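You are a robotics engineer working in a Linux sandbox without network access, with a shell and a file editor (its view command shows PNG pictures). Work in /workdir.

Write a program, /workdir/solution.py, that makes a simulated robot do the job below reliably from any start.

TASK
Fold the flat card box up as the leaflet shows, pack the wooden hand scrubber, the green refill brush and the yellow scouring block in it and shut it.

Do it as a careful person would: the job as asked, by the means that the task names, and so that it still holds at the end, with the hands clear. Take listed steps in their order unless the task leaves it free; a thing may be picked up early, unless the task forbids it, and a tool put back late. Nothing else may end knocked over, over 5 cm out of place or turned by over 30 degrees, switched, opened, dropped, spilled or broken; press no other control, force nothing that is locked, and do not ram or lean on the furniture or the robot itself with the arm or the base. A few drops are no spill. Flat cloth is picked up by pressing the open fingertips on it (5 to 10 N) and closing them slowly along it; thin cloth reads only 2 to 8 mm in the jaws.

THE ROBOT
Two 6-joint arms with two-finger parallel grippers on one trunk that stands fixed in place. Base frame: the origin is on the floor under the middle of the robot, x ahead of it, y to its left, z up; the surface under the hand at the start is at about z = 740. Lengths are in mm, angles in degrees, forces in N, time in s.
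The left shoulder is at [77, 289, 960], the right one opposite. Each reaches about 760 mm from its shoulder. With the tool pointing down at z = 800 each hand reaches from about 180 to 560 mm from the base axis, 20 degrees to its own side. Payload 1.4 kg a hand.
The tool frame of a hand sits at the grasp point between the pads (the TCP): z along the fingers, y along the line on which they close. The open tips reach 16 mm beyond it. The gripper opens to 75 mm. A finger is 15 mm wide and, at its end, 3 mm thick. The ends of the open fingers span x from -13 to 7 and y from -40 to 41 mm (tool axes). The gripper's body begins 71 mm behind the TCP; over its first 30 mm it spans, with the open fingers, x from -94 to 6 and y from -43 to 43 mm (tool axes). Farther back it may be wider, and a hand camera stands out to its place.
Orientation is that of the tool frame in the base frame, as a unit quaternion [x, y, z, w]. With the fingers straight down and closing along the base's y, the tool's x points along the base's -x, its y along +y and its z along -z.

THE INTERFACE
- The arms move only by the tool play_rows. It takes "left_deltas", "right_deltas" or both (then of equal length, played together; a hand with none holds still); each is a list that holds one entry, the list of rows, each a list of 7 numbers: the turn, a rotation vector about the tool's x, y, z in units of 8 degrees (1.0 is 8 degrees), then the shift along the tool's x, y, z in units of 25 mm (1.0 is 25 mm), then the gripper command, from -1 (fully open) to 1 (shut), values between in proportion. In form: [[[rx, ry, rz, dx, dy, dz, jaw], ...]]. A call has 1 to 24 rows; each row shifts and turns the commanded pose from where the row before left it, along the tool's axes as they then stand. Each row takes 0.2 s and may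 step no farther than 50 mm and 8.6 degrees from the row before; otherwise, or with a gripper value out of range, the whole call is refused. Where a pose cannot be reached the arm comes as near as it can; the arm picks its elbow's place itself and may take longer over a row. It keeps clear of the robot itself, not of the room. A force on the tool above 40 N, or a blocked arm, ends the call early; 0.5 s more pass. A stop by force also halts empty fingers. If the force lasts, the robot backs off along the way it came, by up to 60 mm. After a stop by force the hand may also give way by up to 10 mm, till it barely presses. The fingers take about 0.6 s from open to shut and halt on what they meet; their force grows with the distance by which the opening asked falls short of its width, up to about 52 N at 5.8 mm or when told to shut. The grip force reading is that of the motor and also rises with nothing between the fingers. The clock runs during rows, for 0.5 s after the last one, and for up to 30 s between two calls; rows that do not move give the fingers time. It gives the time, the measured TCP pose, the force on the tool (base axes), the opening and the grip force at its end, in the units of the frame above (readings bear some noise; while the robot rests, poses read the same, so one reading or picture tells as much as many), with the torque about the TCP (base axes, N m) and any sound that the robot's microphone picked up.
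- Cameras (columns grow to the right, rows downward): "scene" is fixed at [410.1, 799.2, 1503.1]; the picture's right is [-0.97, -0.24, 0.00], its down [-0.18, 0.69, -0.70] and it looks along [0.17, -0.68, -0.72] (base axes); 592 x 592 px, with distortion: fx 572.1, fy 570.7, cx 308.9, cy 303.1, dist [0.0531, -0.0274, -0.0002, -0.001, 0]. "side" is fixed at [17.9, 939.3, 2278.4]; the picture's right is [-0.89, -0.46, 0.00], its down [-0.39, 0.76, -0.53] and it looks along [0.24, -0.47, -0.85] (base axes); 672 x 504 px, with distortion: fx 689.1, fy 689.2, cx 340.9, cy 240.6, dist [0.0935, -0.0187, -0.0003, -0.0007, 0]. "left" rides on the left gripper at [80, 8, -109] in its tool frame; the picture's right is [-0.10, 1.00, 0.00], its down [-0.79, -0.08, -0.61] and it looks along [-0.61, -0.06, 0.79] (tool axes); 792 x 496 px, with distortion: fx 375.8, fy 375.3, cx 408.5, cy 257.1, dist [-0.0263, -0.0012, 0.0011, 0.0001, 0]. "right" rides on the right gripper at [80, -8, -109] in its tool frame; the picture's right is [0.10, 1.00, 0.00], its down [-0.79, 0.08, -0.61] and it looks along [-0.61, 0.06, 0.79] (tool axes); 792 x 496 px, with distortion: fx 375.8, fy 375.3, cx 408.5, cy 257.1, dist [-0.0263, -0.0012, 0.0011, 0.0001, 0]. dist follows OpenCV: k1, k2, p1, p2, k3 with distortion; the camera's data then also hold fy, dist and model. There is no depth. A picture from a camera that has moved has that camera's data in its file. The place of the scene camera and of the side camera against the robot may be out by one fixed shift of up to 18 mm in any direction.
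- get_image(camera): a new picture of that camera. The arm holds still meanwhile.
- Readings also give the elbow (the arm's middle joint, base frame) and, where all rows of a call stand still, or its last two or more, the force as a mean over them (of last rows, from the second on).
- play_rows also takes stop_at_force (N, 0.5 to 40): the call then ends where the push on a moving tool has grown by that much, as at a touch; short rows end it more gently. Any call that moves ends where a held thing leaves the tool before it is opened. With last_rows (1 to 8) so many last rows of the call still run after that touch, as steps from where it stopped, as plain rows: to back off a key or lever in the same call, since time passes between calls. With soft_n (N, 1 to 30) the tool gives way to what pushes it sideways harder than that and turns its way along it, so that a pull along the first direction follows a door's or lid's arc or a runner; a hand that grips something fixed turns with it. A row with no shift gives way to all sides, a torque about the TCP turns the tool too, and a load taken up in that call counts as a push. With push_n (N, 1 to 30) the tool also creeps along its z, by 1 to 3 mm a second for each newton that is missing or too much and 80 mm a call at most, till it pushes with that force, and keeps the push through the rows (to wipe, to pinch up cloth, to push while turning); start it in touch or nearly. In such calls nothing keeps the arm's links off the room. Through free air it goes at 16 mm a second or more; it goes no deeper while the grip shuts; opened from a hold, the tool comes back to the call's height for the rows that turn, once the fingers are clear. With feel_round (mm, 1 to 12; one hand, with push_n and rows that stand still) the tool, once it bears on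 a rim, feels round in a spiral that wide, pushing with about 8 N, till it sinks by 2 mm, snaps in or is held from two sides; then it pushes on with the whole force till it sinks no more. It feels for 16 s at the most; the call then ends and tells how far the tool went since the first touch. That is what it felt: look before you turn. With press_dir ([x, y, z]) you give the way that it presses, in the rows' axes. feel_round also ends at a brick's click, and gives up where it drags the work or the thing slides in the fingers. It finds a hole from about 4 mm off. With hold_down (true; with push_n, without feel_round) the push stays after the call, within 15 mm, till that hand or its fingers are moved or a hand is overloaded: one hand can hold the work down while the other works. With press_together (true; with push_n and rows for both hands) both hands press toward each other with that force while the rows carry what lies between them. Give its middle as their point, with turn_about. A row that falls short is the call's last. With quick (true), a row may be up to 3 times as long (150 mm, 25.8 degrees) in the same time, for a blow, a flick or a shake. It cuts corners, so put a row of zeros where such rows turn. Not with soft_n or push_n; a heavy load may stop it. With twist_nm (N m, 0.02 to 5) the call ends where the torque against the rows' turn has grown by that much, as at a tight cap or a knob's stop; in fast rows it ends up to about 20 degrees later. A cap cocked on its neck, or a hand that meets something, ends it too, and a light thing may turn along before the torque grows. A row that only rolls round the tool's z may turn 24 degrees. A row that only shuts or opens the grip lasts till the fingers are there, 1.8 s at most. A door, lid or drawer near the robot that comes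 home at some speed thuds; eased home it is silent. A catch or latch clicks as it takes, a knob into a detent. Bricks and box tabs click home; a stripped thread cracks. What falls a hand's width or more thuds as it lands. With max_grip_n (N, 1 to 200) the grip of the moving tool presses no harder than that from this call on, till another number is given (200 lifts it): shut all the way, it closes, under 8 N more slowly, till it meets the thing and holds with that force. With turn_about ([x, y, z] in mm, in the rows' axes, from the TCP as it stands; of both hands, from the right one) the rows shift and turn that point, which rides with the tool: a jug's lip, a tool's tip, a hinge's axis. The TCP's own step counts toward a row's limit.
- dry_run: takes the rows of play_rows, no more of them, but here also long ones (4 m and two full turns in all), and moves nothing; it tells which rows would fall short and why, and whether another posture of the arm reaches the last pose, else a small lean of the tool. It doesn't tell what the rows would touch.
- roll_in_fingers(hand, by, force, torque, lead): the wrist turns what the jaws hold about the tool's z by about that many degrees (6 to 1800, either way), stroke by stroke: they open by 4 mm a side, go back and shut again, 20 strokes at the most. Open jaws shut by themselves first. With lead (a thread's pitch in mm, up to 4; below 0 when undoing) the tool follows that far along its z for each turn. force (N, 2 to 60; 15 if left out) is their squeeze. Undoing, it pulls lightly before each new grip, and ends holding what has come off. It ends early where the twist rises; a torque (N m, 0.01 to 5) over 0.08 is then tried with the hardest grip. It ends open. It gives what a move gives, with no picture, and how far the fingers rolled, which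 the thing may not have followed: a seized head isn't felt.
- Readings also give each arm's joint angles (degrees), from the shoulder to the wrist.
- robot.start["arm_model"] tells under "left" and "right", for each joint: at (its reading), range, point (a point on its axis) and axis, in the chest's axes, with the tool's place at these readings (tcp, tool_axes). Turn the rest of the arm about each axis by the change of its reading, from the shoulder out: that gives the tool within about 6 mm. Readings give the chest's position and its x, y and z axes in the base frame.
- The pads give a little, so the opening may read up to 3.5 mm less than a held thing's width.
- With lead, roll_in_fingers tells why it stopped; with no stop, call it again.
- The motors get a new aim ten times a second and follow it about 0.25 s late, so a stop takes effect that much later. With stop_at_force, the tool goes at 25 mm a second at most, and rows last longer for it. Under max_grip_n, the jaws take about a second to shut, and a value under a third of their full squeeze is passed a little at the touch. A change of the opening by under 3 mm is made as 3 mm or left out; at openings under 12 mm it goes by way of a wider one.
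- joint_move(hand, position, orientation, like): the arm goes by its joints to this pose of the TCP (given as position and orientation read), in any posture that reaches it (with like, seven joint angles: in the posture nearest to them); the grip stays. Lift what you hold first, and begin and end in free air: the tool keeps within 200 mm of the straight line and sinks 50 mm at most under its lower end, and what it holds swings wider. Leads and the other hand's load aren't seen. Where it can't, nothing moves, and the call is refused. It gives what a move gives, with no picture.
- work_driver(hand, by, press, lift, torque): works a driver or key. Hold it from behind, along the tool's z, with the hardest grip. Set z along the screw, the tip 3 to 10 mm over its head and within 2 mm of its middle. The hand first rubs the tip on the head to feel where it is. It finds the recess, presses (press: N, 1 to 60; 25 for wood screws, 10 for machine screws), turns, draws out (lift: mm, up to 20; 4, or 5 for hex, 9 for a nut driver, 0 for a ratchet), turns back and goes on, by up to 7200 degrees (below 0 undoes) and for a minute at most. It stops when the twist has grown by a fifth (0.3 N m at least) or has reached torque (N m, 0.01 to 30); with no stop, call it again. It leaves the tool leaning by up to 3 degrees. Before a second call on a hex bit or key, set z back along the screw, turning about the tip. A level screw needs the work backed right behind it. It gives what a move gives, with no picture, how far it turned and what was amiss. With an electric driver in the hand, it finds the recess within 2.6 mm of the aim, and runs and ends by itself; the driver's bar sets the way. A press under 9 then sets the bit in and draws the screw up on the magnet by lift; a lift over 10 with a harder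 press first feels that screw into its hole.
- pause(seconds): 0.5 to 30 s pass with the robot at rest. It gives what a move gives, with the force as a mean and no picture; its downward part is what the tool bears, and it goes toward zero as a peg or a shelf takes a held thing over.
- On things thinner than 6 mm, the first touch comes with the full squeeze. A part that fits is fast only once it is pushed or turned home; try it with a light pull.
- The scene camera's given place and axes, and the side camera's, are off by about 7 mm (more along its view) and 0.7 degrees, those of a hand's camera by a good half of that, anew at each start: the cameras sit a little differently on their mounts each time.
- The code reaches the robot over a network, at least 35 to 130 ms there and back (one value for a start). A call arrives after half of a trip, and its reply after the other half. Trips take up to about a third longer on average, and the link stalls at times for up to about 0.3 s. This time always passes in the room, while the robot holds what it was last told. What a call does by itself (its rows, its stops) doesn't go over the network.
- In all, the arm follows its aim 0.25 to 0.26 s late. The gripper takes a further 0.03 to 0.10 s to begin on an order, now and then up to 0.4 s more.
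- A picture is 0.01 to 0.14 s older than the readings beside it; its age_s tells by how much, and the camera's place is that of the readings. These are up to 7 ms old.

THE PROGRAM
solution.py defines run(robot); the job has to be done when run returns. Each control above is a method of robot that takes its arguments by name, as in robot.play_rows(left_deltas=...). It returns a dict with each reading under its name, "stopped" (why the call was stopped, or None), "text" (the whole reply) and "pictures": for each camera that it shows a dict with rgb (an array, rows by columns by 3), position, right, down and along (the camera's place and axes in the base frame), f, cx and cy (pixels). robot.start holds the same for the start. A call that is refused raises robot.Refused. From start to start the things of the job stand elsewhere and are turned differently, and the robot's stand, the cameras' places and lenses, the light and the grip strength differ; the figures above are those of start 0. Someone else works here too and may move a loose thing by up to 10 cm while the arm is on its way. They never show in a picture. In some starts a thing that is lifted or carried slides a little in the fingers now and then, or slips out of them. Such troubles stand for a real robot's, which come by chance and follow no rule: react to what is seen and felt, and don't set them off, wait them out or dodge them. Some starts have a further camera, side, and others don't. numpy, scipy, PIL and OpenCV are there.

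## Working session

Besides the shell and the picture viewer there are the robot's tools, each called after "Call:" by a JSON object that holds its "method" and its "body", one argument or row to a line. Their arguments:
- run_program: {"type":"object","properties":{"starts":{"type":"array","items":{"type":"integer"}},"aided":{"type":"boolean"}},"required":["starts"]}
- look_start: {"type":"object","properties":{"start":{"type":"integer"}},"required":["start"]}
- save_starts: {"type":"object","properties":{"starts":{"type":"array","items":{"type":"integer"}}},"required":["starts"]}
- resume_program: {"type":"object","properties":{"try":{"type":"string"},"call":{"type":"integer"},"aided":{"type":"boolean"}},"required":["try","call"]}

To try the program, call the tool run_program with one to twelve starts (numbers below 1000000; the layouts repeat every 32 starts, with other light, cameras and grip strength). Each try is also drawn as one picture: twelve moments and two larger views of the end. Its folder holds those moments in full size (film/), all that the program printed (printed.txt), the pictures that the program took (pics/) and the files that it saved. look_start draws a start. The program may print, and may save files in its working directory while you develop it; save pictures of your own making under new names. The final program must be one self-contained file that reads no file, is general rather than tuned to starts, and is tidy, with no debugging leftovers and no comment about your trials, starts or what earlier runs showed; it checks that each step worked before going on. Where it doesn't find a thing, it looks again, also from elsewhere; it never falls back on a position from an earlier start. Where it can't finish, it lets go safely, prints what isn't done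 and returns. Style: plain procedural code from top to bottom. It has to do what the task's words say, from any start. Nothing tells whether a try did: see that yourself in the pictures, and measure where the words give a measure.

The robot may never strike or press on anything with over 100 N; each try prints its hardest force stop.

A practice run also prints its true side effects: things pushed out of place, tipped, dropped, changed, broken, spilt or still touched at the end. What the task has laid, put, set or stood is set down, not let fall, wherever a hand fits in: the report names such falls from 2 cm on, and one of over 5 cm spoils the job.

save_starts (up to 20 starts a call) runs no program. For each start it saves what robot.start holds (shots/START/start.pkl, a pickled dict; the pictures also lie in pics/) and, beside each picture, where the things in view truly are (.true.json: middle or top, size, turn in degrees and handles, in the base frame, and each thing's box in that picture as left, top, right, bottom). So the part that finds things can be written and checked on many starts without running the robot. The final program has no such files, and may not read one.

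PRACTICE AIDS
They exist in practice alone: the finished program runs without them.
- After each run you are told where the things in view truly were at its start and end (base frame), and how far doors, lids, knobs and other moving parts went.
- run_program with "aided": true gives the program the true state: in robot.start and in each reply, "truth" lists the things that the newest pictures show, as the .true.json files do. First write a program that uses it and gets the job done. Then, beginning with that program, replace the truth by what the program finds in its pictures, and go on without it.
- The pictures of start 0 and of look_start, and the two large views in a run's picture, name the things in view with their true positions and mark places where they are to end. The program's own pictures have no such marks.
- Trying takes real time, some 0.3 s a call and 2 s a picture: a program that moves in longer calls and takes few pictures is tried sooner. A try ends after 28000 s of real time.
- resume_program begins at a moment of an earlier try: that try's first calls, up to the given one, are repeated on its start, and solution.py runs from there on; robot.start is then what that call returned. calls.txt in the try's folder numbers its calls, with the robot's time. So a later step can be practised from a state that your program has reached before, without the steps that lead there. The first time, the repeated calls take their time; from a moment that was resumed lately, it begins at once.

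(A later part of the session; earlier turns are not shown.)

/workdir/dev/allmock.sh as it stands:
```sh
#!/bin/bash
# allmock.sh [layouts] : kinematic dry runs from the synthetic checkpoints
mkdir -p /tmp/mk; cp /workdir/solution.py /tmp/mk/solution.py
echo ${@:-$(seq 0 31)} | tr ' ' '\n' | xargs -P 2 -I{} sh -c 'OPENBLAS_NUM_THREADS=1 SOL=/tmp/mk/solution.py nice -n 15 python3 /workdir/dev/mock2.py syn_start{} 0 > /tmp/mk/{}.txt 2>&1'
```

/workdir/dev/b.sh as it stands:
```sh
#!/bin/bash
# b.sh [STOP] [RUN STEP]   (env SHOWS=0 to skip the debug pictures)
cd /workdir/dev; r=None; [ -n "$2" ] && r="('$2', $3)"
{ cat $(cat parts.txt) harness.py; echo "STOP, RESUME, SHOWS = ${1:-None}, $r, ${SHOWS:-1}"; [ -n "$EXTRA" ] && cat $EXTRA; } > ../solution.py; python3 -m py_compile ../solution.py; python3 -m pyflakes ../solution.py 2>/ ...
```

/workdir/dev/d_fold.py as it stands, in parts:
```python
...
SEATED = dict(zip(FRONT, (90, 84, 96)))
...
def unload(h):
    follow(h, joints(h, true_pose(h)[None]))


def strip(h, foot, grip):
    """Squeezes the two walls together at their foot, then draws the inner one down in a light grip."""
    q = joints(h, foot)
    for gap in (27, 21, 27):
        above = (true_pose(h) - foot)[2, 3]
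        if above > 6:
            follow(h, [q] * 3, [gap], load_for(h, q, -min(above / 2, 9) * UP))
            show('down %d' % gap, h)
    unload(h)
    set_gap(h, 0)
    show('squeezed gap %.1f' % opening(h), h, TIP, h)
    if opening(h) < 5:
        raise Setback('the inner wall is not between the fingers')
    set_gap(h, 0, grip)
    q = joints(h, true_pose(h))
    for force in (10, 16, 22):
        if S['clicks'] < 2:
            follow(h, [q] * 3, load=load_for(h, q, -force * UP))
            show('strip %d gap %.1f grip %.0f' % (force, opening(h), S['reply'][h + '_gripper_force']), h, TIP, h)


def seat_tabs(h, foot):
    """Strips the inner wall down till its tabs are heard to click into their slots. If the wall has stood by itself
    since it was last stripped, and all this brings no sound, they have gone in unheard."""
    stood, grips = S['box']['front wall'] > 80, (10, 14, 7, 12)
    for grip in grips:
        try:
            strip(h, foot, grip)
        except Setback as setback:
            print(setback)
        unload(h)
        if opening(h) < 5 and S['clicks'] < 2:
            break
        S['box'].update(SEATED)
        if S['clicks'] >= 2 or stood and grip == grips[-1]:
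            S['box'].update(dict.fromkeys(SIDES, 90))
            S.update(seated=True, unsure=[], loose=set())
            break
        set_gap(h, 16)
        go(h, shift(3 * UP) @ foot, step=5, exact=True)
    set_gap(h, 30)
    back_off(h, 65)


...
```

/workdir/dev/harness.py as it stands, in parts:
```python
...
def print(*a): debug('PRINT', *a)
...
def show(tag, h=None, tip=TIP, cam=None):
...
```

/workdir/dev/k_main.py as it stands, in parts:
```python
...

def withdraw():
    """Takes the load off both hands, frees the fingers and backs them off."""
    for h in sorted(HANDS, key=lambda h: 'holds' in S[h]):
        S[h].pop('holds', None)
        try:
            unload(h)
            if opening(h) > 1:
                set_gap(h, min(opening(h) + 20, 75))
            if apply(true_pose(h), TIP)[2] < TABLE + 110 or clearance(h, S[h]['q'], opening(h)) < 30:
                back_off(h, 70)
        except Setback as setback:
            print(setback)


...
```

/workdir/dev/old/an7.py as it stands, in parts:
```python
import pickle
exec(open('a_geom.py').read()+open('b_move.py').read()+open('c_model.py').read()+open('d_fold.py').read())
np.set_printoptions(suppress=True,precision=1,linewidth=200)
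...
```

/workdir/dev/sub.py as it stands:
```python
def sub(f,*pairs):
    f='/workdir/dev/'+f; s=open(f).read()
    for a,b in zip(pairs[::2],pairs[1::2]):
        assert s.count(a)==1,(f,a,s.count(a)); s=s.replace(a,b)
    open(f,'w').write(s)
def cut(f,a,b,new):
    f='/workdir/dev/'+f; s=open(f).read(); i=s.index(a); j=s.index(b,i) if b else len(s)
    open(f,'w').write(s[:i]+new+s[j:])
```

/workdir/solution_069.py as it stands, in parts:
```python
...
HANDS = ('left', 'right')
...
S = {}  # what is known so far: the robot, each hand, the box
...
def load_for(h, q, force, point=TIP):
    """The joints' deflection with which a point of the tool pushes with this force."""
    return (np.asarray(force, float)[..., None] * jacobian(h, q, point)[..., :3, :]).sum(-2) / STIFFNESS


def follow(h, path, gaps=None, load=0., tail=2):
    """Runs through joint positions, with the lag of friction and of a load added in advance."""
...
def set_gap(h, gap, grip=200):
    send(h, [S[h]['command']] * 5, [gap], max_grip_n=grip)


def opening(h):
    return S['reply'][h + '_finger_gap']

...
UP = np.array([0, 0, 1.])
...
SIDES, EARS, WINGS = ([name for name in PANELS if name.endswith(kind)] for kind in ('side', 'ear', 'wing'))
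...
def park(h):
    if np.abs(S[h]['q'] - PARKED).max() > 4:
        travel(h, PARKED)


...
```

```bash
cd /workdir; cp -r dev dev_bak_069; cd dev; cat > ed.py <<'E'
from sub import *
sub('d_fold.py',
'''        if S['clicks'] < 2:
            follow(h, [q] * 3, load=load_for(h, q, -force * UP))
            show('strip''','''        follow(h, [q] * 3, load=load_for(h, q, -force * UP))
        show('strip''')
cut('d_fold.py','def seat_tabs(h, foot):','        set_gap(h, 16)\n','''def seat_tabs(h, foot):
    """Strips the inner wall down till its tabs are heard to click into their slots, and once more to press them home.
    If the wall has stood by itself since it was last stripped, and no sound comes, they have gone in unheard."""
    stood = S['box']['front wall'] > 80
    for count, grip in enumerate((10, 14, 7, 12, 14)):
        try:
            strip(h, foot, 14 if S['seated'] else grip)
        except Setback as setback:
            print(setback)
        unload(h)
        if S['seated'] or opening(h) < 5 and S['clicks'] < 2:
            break
        S['box'].update(SEATED)
        if S['clicks'] >= 2 or stood and count > 2:
            S['box'].update(dict.fromkeys(SIDES, 90))
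            S.update(seated=True, unsure=[], loose=set())
''')
sub('k_main.py','''    except Setback as setback:
        print(f'{setback}. Not done:''','''    except (Setback, robot.Refused) as setback:
        print(f'{setback}. Not done:''','''        withdraw()
    for h in HANDS:
        park(h)
''','''        withdraw()
''')
E
python3 ed.py; SHOWS=1 ./b.sh; tail -22 k_main.py; ./allmock.sh 0 14; grep -c CHECK /tmp/mk/0.txt /tmp/mk/14.txt
```

```text
    ('folding the sides up', lambda: work(SIDES, plan_side, fold_side, 151, EAR_HOME, reaches(78))),
    ('folding the ears in', lambda: work(EARS, plan_ear, fold_ear, 160, EAR_HOME, reaches(72))),
    ('setting the sides upright', lambda: work(SIDES, plan_upright, set_upright, 0, EAR_HOME, lambda name, tries: tries or S['box'][name] > 86)),
    ('rolling the front wall', lambda: work(['front wall'], plan_front, fold_front, 0, FRONT_HOME, lambda *_: S['seated'])),
    ('folding the back wall', lambda: work(['back wall'], plan_tipping, tip_tray, 0, TIP_HOME, lambda *_: S['box']['tip'] > 20)),
    ('folding the wings in', lambda: work(WINGS, plan_side, fold_side, 167, WING_HOME, reaches(88, 1))),
    ('laying the tray down', lambda: work(['base'], plan_lowering, lower_tray, 0, LID_HOME, lambda *_: not S['box']['tip'])),
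    ('folding the flap in', lambda: work(['lid flap'], plan_flap, fold_flap, 0, LID_HOME, creased)),
    ('packing', pack_all),
    ('shutting the lid', lambda: work(['lid'], plan_shut, shut_lid, 0, LID_HOME, is_shut))]


def run(robot):
    done = 0
    try:
        start_up(robot)
        for _, step in STEPS:
            step()
            done += 1
    except (Setback, robot.Refused) as setback:
        print(f'{setback}. Not done:', ', '.join(name for name, _ in STEPS[done:]))
        withdraw()
/tmp/mk/0.txt:10
/tmp/mk/14.txt:10
```

```bash
cd /workdir && ls && cat dev/b.sh && cat dev/final.py && wc -l dev/*.py solution.py solution_069.py
```

```text
__pycache__
dev
dev_bak_057
dev_bak_058
dev_bak_061
dev_bak_063
dev_bak_064
dev_bak_065
dev_bak_067
dev_bak_068
dev_bak_069
geo.py
ov.py
pics
runs
shots
solution.py
solution_069.py
start0
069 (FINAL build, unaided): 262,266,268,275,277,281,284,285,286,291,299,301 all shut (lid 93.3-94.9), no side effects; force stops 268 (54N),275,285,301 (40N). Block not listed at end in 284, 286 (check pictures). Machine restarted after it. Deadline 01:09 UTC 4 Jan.
click fires at WT~80/IW~100 and we stop there; an extra strip round (grip 14, 22N) gives +3deg margin. 284/286 films: tray empty, box hidden by parked left arm
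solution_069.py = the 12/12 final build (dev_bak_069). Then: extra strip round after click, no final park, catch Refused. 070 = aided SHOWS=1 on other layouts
#!/bin/bash
# b.sh [STOP] [RUN STEP]   (env SHOWS=0 to skip the debug pictures)
cd /workdir/dev; r=None; [ -n "$2" ] && r="('$2', $3)"
{ cat $(cat parts.txt) harness.py; echo "STOP, RESUME, SHOWS = ${1:-None}, $r, ${SHOWS:-1}"; [ -n "$EXTRA" ] && cat $EXTRA; } > ../solution.py; python3 -m py_compile ../solution.py; python3 -m pyflakes ../solution.py 2>/dev/null
# final.py : builds the finished program from the parts, without the debug lines
import re,subprocess
src=''.join(open('/workdir/dev/'+p).read() for p in open('/workdir/dev/parts.txt').read().split())
src=''.join(l for l in src.splitlines(True) if not re.match(r'\s*(debug\w*|show|checkpoint)\(',l))
head=open('/workdir/dev/head.txt').read()
open('/workdir/solution.py','w').write(head+src)
compile(src,'s','exec')
assert not re.search(r'debug|show\(|checkpoint|RESUME',src), re.findall(r'.*(?:debug|show\(|checkpoint|RESUME).*',src)
print(len(src.splitlines()),'lines; longest',max(map(len,src.splitlines())))
   197 dev/a_geom.py
    26 dev/astcheck.py
    10 dev/att.py
   171 dev/b_move.py
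   282 dev/c_model.py
     9 dev/cl.py
   653 dev/d_fold.py
    11 dev/draw.py
    11 dev/ds.py
   210 dev/e_pack.py
    30 dev/ed.py
    14 dev/f1.py
    19 dev/f2.py
     6 dev/f3.py
    15 dev/f4.py
     6 dev/f5.py
    92 dev/f_shut.py
     9 dev/final.py
    13 dev/fr.py
   210 dev/g_see.py
   172 dev/h_start.py
    72 dev/harness.py
   123 dev/i_items.py
    63 dev/j_look.py
   124 dev/k_main.py
    16 dev/m17.py
    18 dev/m17b.py
    16 dev/m17c.py
     9 dev/m2.py
    23 dev/m3.py
    36 dev/maps.py
    33 dev/mk0.py
    14 dev/mksum.py
    30 dev/mock.py
    38 dev/mock2.py
    10 dev/off.py
    27 dev/pk.py
    11 dev/pr.py
    15 dev/realviews.py
     6 dev/sh.py
    14 dev/sheet.py
     8 dev/sub.py
    12 dev/t1.py
     9 dev/t10.py
     7 dev/t11.py
     8 dev/t12.py
     4 dev/t13.py
     9 dev/t14.py
     6 dev/t15.py
    12 dev/t16.py
    13 dev/t17.py
    15 dev/t2.py
    11 dev/t3.py
    19 dev/t4.py
     9 dev/t5.py
     6 dev/t6.py
    16 dev/t7.py
    16 dev/t8.py
    12 dev/t9.py
    28 dev/vlib.py
    11 dev/vs.py
    16 dev/x1.py
    18 dev/x2.py
    13 dev/x3.py
    13 dev/x4.py
     7 dev/y1.py
     5 dev/y2.py
    11 dev/y3.py
     8 dev/y4.py
    12 dev/z1.py
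    11 dev/z2.py
     9 dev/z3.py
  2370 solution.py
  2263 solution_069.py
  7851 total
```

```bash
cd /workdir && for f in $(cat dev/parts.txt); do diff dev_bak_069/$f dev/$f; done; cat dev/head.txt; cat dev/harness.py
```

```text
402,404c402,403
<         if S['clicks'] < 2:
<             follow(h, [q] * 3, load=load_for(h, q, -force * UP))
<             show('strip %d gap %.1f grip %.0f' % (force, opening(h), S['reply'][h + '_gripper_force']), h, TIP, h)
---
>         follow(h, [q] * 3, load=load_for(h, q, -force * UP))
>         show('strip %d gap %.1f grip %.0f' % (force, opening(h), S['reply'][h + '_gripper_force']), h, TIP, h)
408,411c407,410
<     """Strips the inner wall down till its tabs are heard to click into their slots. If the wall has stood by itself
<     since it was last stripped, and all this brings no sound, they have gone in unheard."""
<     stood, grips = S['box']['front wall'] > 80, (10, 14, 7, 12)
<     for grip in grips:
---
>     """Strips the inner wall down till its tabs are heard to click into their slots, and once more to press them home.
>     If the wall has stood by itself since it was last stripped, and no sound comes, they have gone in unheard."""
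>     stood = S['box']['front wall'] > 80
>     for count, grip in enumerate((10, 14, 7, 12, 14)):
413c412
<             strip(h, foot, grip)
---
>             strip(h, foot, 14 if S['seated'] else grip)
417c416
<         if opening(h) < 5 and S['clicks'] < 2:
---
>         if S['seated'] or opening(h) < 5 and S['clicks'] < 2:
420c419
<         if S['clicks'] >= 2 or stood and grip == grips[-1]:
---
>         if S['clicks'] >= 2 or stood and count > 2:
423d421
<             break
122c122
<     except Setback as setback:
---
>     except (Setback, robot.Refused) as setback:
125,126d124
<     for h in HANDS:
<         park(h)
"""Folds the flat card box, packs the three things in it and shuts it.

The hand cameras first look at the flat blank from many postures, which gives each arm's errors. From then on a model
of the box is fitted to pictures after every stroke, and each stroke is planned on that model: one hand holds the card
down, the other one folds. Where the arms can't reach a crease, the box is slid to where they can.
"""

import os, pickle, time, builtins
np.set_printoptions(suppress=True, linewidth=200, precision=1)
ROLL_SHOWS = (3, 4, 5, 6, 7, 8, 9)
MOCK = os.getcwd() == '/tmp/mock'; T0 = time.time(); TRUTH = {}; COUNT = [0]
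def debug(*a, **k):
    if MOCK: return builtins.print(*a, **k)
    with open('log.txt', 'a') as f: builtins.print(*a, **k, file=f)
def print(*a): debug('PRINT', *a)
def debug_reply():
    r = S['reply']
    if r.get('heard') or r['stopped'] or 'out of reach' in r['text']:
        debug('  ODD', r.get('heard'), r['stopped'], [l[:150] for l in r['text'].split('\n') if 'out of reach' in l])
        if 'thud' in str(r.get('heard')) or r['stopped'] and 'held thing' not in r['stopped']:
            import traceback
            debug('     ', [f.name for f in traceback.extract_stack()[-7:-2]], *[(np.delete(r[h + '_joint angles'], 2), r[h + '_wrist_force']) for h in HANDS])
def take_picture(camera):
    g = S['robot'].get_image(camera=camera); listen(g)
    if TRUTH.get('t') != S['reply']['t']: TRUTH.clear()
    TRUTH.update({t['name']: t for t in g.get('truth', [])}, t=S['reply']['t'])
    return g['pictures'][camera]
def saved(): return {k: v for k, v in S.items() if k not in ('robot', 'reply')}
def checkpoint(name):
    r = S['robot'].pause(seconds=.5); read(r)
def debug_resume(robot):
    import glob, re
    runs = [d for d in glob.glob('/workdir/runs/%s*' % RESUME[0]) if MOCK and d.endswith(RESUME[0]) or not MOCK and os.path.exists(d + '/log.txt') and any(abs(float(t) - robot.start['t']) < .3 for t in re.findall('CHECKPOINT %d (\\S+)' % RESUME[1], open(d + '/log.txt').read()))]
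    S.update(pickle.load(open('%s/ck_%d.pkl' % (runs[0], RESUME[1]), 'rb'))); S['robot'] = robot; S.setdefault('attempt', 0); S.setdefault('vacant', []); S.setdefault('fallen', {}); S.setdefault('doubted', 0); S.setdefault('packed', RESUME[1] > 8)
    if MOCK: robot.mock_sync(S)
    read(robot.start)
    return RESUME[1]
SHORT = {'left side':'LS','right side':'RS','left front ear':'LF','right front ear':'RF','left back ear':'LB','right back ear':'RB','front wall':'FW','wall top':'WT','inner wall':'IW','back wall':'BW','lid':'LID','lid flap':'FL','left lid wing':'LW','right lid wing':'RW'}
def true_box(T, box):
    now = {n: T['flat card box ' + n]['now'] for n in SHORT if 'flat card box ' + n in T}
    seen = {n: T[k]['centre'] for n in PANELS for k in ['flat card box' + (' ' + n) * (n != 'base')] if k in T}
    if len(seen) < 3: return None, now
    K = PLACE + ('tip',) * bool(box['tip']); x0 = np.array([box[k] for k in K], float)
    def f(x):
        Ps = panel_poses({**box, **now, **dict(zip(K, x))})
        return np.concatenate([apply(Ps[n], [*(np.min(PANELS[n][3], 0) + np.max(PANELS[n][3], 0)) / 2, 1.5]) - c for n, c in seen.items()] + [(x - x0) * .01])
    return dict(zip(K, least_squares(f, x0, loss='soft_l1').x)), now
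def debug_box(tag, box, angles=True):
    p, now = true_box(TRUTH, box)
    o = '  #%d %s at %.0f %.0f %.0f' % (COUNT[0], tag, *[box[k] for k in PLACE])
    if p: o += ' err %s' % np.array([box[k] - p[k] for k in p])
    if angles: o += ' ' + ' '.join('%s=%.0f' % (SHORT[n], box[n]) + ('(%.0f)' % now[n] if n in now and abs(now[n] - box[n]) > 2.5 else '') for n in SHORT if abs(box[n]) > .5 or abs(now.get(n, 0)) > 2.5)
    debug(o)
def debug_tight(h, clear, wanted):
    if (clear - wanted).min() < -8: debug('TRAVEL tight', h, clear[::2].round())
_start_up = start_up
def start_up(robot):
    n = debug_resume(robot) if RESUME else _start_up(robot) or checkpoint('0') or 0
    STEPS[:] = [(name, lambda step=step, i=i: (step(), checkpoint(str(i + 1)))) for i, (name, step) in enumerate(STEPS)][n:STOP]
def debug_views(views, worked):
    COUNT[0] += 1
    if MOCK: return
    V = [dict({k: x for k, x in v.items() if k not in ('rgb', 'light', 'warm', 'tone', 'open')}, png=cv2.imencode('.png', v['rgb'])[1]) for v in views]
    pickle.dump(dict(S={k: v for k, v in saved().items() if k != 'clutter'}, views=V, worked=worked, truth=dict(TRUTH)), open('v%03d.pkl' % COUNT[0], 'wb'))
def show(tag, h=None, tip=TIP, cam=None):
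    o = '    ' + tag
    if cam and SHOWS and not MOCK:
        pic = take_picture(cam); COUNT[0] += 1
        cv2.imwrite('s%03d_%s.png' % (COUNT[0], tag.split()[0]), pic['rgb'][..., ::-1])
        p, now = true_box(TRUTH, S['box'])
        if p: o += ' err %s' % np.array([S['box'][k] - p[k] for k in p])
        o += ' ' + ' '.join('%s=%.0f' % (SHORT[n], v) for n, v in now.items() if abs(v - S['box'][n]) > 2.5)
        if h and tag[0] == 'k' and 'inner wall' in now and not S['seated']:
            X = apply(inv(plane('inner wall', state(now))) @ true_pose(h), [TIP + [0, s * opening(h) / 2, 0] for s in (1, -1)])
            o += ' r,off %s' % X[X[:, 2].argmin() if opening(h) < 3 else np.abs(X[:, 2]).argmin(), ::2]
    if h: o += ' tip %s F %s' % (apply(inv(blank_pose()) @ true_pose(h), tip).round(1), (blank_pose()[:3, :3].T @ np.array(S['reply'][h + '_wrist_force'])).round(0))
    debug(o)
```

```bash
cd /workdir/dev && cat a_geom.py b_move.py
```

```text
import cv2
import numpy as np
from scipy.ndimage import binary_closing, binary_fill_holes, binary_opening, distance_transform_edt, map_coordinates
from scipy.optimize import least_squares
from scipy.spatial.distance import cdist
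from scipy.spatial.transform import Rotation

HANDS = ('left', 'right')
SIDE = {'left': 1, 'right': -1}
OTHER = {'left': 'right', 'right': 'left'}
TABLE = 740.
S = {}  # what is known so far: the robot, each hand, the box


class Setback(Exception):
    """A step did not work."""


# ---------------------------------------------------------------- poses (4 x 4, any batch shape)

def vec(*parts):
    return np.stack(np.broadcast_arrays(*[np.asarray(p, float) for p in parts]), -1)


def shift(t):
    t = np.asarray(t, float)
    T = np.zeros(t.shape[:-1] + (4, 4)) + np.eye(4)
    T[..., :3, 3] = t
    return T


def turn(v):
    """Rotation by a rotation vector in degrees."""
    v = np.radians(v)
    T = shift(0 * v)
    T[..., :3, :3] = Rotation.from_rotvec(v.reshape(-1, 3)).as_matrix().reshape(v.shape + (3,))
    return T


def turn_of(T):
    return np.degrees(Rotation.from_matrix(T[:3, :3]).as_rotvec())


def axis_turn(i, j, angle):
    a = np.radians(angle)
    T = np.zeros(np.shape(a) + (4, 4)) + np.eye(4)
    T[..., i, i] = T[..., j, j] = np.cos(a)
    T[..., j, i] = np.sin(a)
    T[..., i, j] = -np.sin(a)
    return T


def rx(angle):
    return axis_turn(1, 2, angle)


def ry(angle):
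    return axis_turn(2, 0, angle)


def rz(angle):
    return axis_turn(0, 1, angle)


def inv(T):
    return np.linalg.inv(T)


def apply(T, X):
    """Carries the points X (n x 3, or one) by T."""
    X = np.asarray(X, float)
    t = T[..., :3, 3] if X.ndim == 1 else T[..., None, :3, 3]
    return X @ np.swapaxes(T[..., :3, :3], -1, -2) + t


def between(A, B, t):
    t = np.asarray(t, float)[..., None]
    return shift(t * (B - A)[:3, 3]) @ A @ turn(t * turn_of(inv(A) @ B))


def nudge(x, about):
    return shift(x[:3] + about) @ turn(x[3:6]) @ shift(-about)


def norm(v):
    return np.linalg.norm(v, axis=-1)


def cosd(a):
    return np.cos(np.radians(a))


def sind(a):
    return np.sin(np.radians(a))


def atand(y, x):
    return np.degrees(np.arctan2(y, x))


def wrap(a):
    return (a + 180) % 360 - 180


def first(items):
    return items[0]


def second(items):
    return items[1]


def join(*groups):
    return [np.concatenate(parts) for parts in zip(*groups)]


def leaning(P):
    """Tool orientations from rows of (lean toward x, lean toward y, roll): where the wrist goes."""
    return turn(vec(-P[..., 1], P[..., 0], 0)) @ rz(P[..., 2]) @ DOWN


def backed(T, distance):
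    return T @ shift([0, 0, -distance])


DOWN = ry(180)


# ---------------------------------------------------------------- the arm

LIMITS = np.array([[-148, 173], [-88, 118], [25, 175], [-88, 88], [2, 178], [-118, 118]], float)
UPPER, FORE, WRIST, TOOL = 264., np.array([245., 0, 60]), 74., np.array([44., 0, 166.25])
FRICTION = np.array([.42, 1.3, .9, .85, .85, .65])  # degrees of lag at which a joint starts to move
STIFFNESS = np.radians([80, 80, 80, 10, 10, 10]) * 1000  # N mm a degree
FLEX = .1  # share of a load's deflection that the links add to the motors'
TIP = np.array([1.3, 0, 15.5])  # between the fingertips, tool frame


def shoulder(h):
    return np.array([60., 300 * SIDE[h], 960])


def links(h, q):
    """Frames of the six joints and of the TCP."""
    s, q = SIDE[h], np.moveaxis(np.asarray(q, float), -1, 0)
    F = [shift(shoulder(h)) @ rz(-s * q[0])]
    F.append(F[-1] @ shift([20, 0, 0]) @ ry(q[1]))
    F.append(F[-1] @ shift([0, 0, UPPER]) @ ry(q[2] - 90))
    F.append(F[-1] @ shift(FORE) @ ry(q[3] - 90))
    F.append(F[-1] @ shift([0, 0, -WRIST]) @ rx(s * (q[4] - 90)))
    F.append(F[-1] @ rz(s * q[5]))
    return F + [F[-1] @ DOWN @ shift(TOOL)]


def fk(h, q):
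    return links(h, q)[6]


def jacobian(h, q, point):
    """Shift (mm) and turn of a point of the tool for each radian of each joint."""
    F, s = links(h, q), SIDE[h]
    axes = [f[..., :3, i] * k for f, i, k in zip(F, (2, 1, 1, 1, 0, 2), (-s, 1, 1, 1, s, s))]
    shifts = [np.cross(axis, apply(F[6], point) - f[..., :3, 3]) for f, axis in zip(F, axes)]
    return np.concatenate([np.stack(shifts, -1), np.stack(axes, -1)], -2)


def ik(h, T):
    s, w = SIDE[h], apply(T, -TOOL) - shoulder(h)
    heading = atand(w[..., 1], w[..., 0])
    L = rz(-heading) @ T
    roll = np.degrees(np.arcsin(np.clip(L[..., 1, 2], -1, 1)))
    pitch = atand(-L[..., 0, 2], -L[..., 2, 2])
    out = norm(w[..., :2]) - 20 + WRIST * sind(pitch)
    up = w[..., 2] + WRIST * cosd(pitch)
    d, fore = np.hypot(out, up), norm(FORE)
    q2 = atand(out, up) - np.degrees(np.arccos(np.clip((UPPER**2 + d * d - fore**2) / (2 * UPPER * d), -1, 1)))
    elbow = np.degrees(np.arccos(np.clip((UPPER**2 + fore**2 - d * d) / (2 * UPPER * fore), -1, 1)))
    q3 = 180 + atand(FORE[2], FORE[0]) - elbow - np.maximum(d - UPPER - fore, 0)
    M = rx(-roll) @ ry(-pitch) @ L @ DOWN
    return vec(-s * heading, q2, q3, pitch + 180 - q2 - q3, 90 + s * roll, s * atand(M[..., 1, 0], M[..., 0, 0]))


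def margin(q):
    return np.minimum(q - LIMITS[:, 0], LIMITS[:, 1] - q).min(-1)


def true_pose(h, q=None, cal=None):
    """Where the TCP really is. cal holds the joints' offsets and the shifts of shoulder and tool."""
    cal = S[h]['cal'] if cal is None else cal
    q = S[h]['q'] - FLEX * S[h]['load'] if q is None else q
    return shift(cal[6:9]) @ fk(h, q + cal[:6]) @ shift(cal[9:])


def joints(h, T):
    cal = S[h]['cal']
    return ik(h, shift(-cal[6:9]) @ T @ shift(-cal[9:])) - cal[:6]


# ---------------------------------------------------------------- moving

def read_pose(h):
    T = shift(S['reply'][h + '_position'])
    T[:3, :3] = Rotation.from_quat(S['reply'][h + '_orientation']).as_matrix()
    return T


def listen(reply):
    S['clicks'] += str(reply.get('heard')).count('click')


def read(reply):
    """Takes in a reply; the pose reading refines the rounded joint angles."""
    S['reply'] = reply
    listen(reply)
    for h in HANDS:
        q = np.delete(reply[h + '_joint angles'], 2)
        T, T0 = read_pose(h), fk(h, q)
        miss = np.r_[(T - T0)[:3, 3], np.radians(turn_of(T @ inv(T0)))]
        weight = np.repeat([10, 1000], 3)
        A = np.vstack([np.radians(jacobian(h, q, np.zeros(3))) * weight[:, None], np.eye(6) * 30])
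        S[h]['q'] = q + np.linalg.lstsq(A, np.r_[miss * weight, np.zeros(6)], rcond=None)[0]


def relax(h):
    """Commands the pose in which the arm stands, as after a stop its last command is unknown. An elbow that has
    gone past straight is bent back."""
    hand, reply = S[h], S['reply']
    hand['command'], hand['load'] = hand['q'].copy() if hand['q'][2] > 14 else ik(h, read_pose(h)), np.zeros(6)
    try:
        read(S['robot'].joint_move(hand=h, position=list(reply[h + '_position']),
                                   orientation=list(reply[h + '_orientation']), like=list(np.insert(hand['command'], 2, 0))))
    except S['robot'].Refused:
        debug('REFUSED')
        read(S['robot'].pause(seconds=.5))


def send(h, commands, gaps=None, retries=6, **options):
    """Plays joint commands, one a row (more where the step is long), with the openings in mm. A stop ends the
    push of both arms, so it is taken up again: by this arm only if that was not what held it up."""
    hand, rows, path = S[h], [], [S[h]['command']]
    for i, q in enumerate(commands):
        q = np.clip(q, LIMITS[:, 0] + [1, 1, -6, 1, 1, 1], LIMITS[:, 1] - 1)
        step = inv(fk(h, path[-1])) @ fk(h, q)
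        n = int(max(norm(step[:3, 3]) / 42, norm(turn_of(step)) / 7.5)) + 1
        path += list(np.linspace(path[-1], q, n + 1)[1:])
        if gaps is not None:
            hand['gap'] = float(gaps[min(i, len(gaps) - 1)])
        T = fk(h, path[-n - 1:])
        for step in inv(T[:-1]) @ T[1:]:
            rows.append(np.r_[turn_of(step) / 8, step[:3, 3] / 25, 1 - hand['gap'] / 37.5].tolist())
    for i in range(0, len(rows), 24):
        hand['command'] = path[min(i + 24, len(rows))]
        read(S['robot'].play_rows(**{h + '_deltas': [rows[i:i + 24]]}, **options))
        debug_reply()
        stopped, text = S['reply']['stopped'] or '', S['reply']['text']
        if stopped or 'out of reach' in text:
            harmless = 'held thing' in stopped or OTHER[h] + ' hand' in stopped if stopped else 'from this posture' in text
            before = [(arm, S[arm]['command'], S[arm]['load']) for arm in (OTHER[h], h)]
            for arm, _, _ in before:
                relax(arm)
            for arm, wanted, load in before:
                share = .8 if arm + ' hand): the force' in stopped else 1
                if retries and (harmless or arm != h):
                    send(arm, [wanted - (1 - share) * load] * 2, retries=retries - 1)
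                    S[arm]['load'] = share * load
            if not (harmless and retries):
                raise Setback(f'the {h} arm was held up')


def load_for(h, q, force, point=TIP):
    """The joints' deflection with which a point of the tool pushes with this force."""
    return (np.asarray(force, float)[..., None] * jacobian(h, q, point)[..., :3, :]).sum(-2) / STIFFNESS


def follow(h, path, gaps=None, load=0., tail=2):
    """Runs through joint positions, with the lag of friction and of a load added in advance."""
    hand, commands = S[h], []
    if not hand['load'].any() and np.abs(hand['command'] - hand['q']).max() > 5:
        debug('  RESYNC', h, hand['command'] - hand['q'])
        relax(h)
    last = hand['q'] - FLEX * hand['load']
    drag = np.clip((hand['command'] - hand['q'] - hand['load']) / FRICTION, -1, 1)
    loads = np.broadcast_to(load, np.shape(path))
    for q, load in zip(path, loads):
        drag = np.clip(drag + (q - last) / .15 + (load - hand['load']) / FRICTION, -1, 1)
        commands.append(q + FRICTION * drag + (1 + FLEX) * load)
        last, hand['load'] = q, load
    send(h, commands + commands[-1:] * tail, gaps)


def settle(h, q):
    """Takes out what is left of the lag, in free air."""
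    hand = S[h]
    for _ in range(4):
        if norm(apply(fk(h, q), TIP) - apply(fk(h, hand['q']), TIP)) < 1.2:
            break
        miss, lag = q - hand['q'], hand['command'] - hand['q']
        command = np.where(lag * np.sign(miss) > .75 * FRICTION, hand['command'] + .9 * miss,
                           q + .85 * FRICTION * np.sign(miss))
        send(h, [np.where(np.abs(miss) < .08, hand['command'], command)] * 2)


def line(h, T, step=15):
    A = true_pose(h)
    swing = np.abs(joints(h, T) - joints(h, A))
    n = int(max(norm((T - A)[:3, 3]) / step, norm(turn_of(inv(A) @ T)) / 6, *swing[:4] / 3)) + 1
    return joints(h, between(A, T, np.arange(1, n + 1) / n))


def go(h, T, step=15, gap=None, force=(0, 0, 0), point=TIP, exact=False):
    """Moves along a straight line; a force builds up on the way, an earlier one fades."""
    path = line(h, T, step)
    load = np.linspace(S[h]['load'], load_for(h, path[-1], force, point), len(path) + 1)[1:]
    follow(h, path, None if gap is None else [gap], load)
    if exact:
        settle(h, path[-1])


def slack(h, q):
    """The force at the fingertips that each joint's friction stands for."""
    return np.linalg.pinv(np.swapaxes(jacobian(h, q, TIP), -1, -2))[..., :3, :] * STIFFNESS * FRICTION


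def split_load(h, q, load, point):
    """A load as a force at this point of the tool, and what that leaves over."""
    force = np.linalg.lstsq(load_for(h, q, np.eye(3), point).T, load, rcond=None)[0]
    return force, np.clip(load - load_for(h, q, force, point), -2, 2)


def lag(h, q, point):
    """How far a point of the tool is from where these joint angles would put it."""
    miss = apply(fk(h, q), point) - apply(fk(h, S[h]['q'] - FLEX * S[h]['load']), point)
    if norm(miss) > 30:
        raise Setback(f'the {h} hand is far off its path')
    return miss


def push(h, poses, ways, force, gaps=None, most=12., point=TIP, beside=(0, 0, 0)):
    """Moves through poses while pushing along these ways, and with a set force beside that. Gives the force that the
    lag at the end calls for."""
    path = joints(h, poses)
    loads, steady = load_for(h, path, ways, point), load_for(h, path, beside, point)
    follow(h, path, gaps, force * loads + steady, tail=1)
    give = ways[-1] @ jacobian(h, path[-1], point)[:3] @ np.radians(loads[-1])
    force = np.clip(force + .8 * lag(h, path[-1], point) @ ways[-1] / give, 0, most)
    follow(h, path[-1:], None, force * loads[-1] + steady[-1], tail=1)
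    return force


def servo(h, poses, gaps=None, most=12., down=99., gain=.8, point=TIP):
    """Moves through poses against a load, which is learnt from the lag and kept under most (N), downward
    under down."""
    path = joints(h, poses)
    force, rest = split_load(h, S[h]['q'], S[h]['load'], point)
    follow(h, path, gaps, load_for(h, path, force, point) + rest, tail=1)
    lag(h, path[-1], point)
    force, rest = split_load(h, path[-1], (1 + gain * FLEX) * S[h]['load'] + gain * (path[-1] - S[h]['q']), point)
    force[2] = max(force[2], -down)
    follow(h, path[-1:], None, load_for(h, path[-1], force * min(1, most / (norm(force) + 1e-6)), point) + rest, tail=1)
    debug(' [%.0fN %.1f]' % (norm(force), opening(h)), end='')


def set_gap(h, gap, grip=200):
    send(h, [S[h]['command']] * 5, [gap], max_grip_n=grip)


def opening(h):
    return S['reply'][h + '_finger_gap']
```

```bash
cd /workdir/dev && SHOWS=1 ./b.sh && tail -2 ../solution.py && df -h /workdir | tail -1 && free -m
```

```text
(no output)
```

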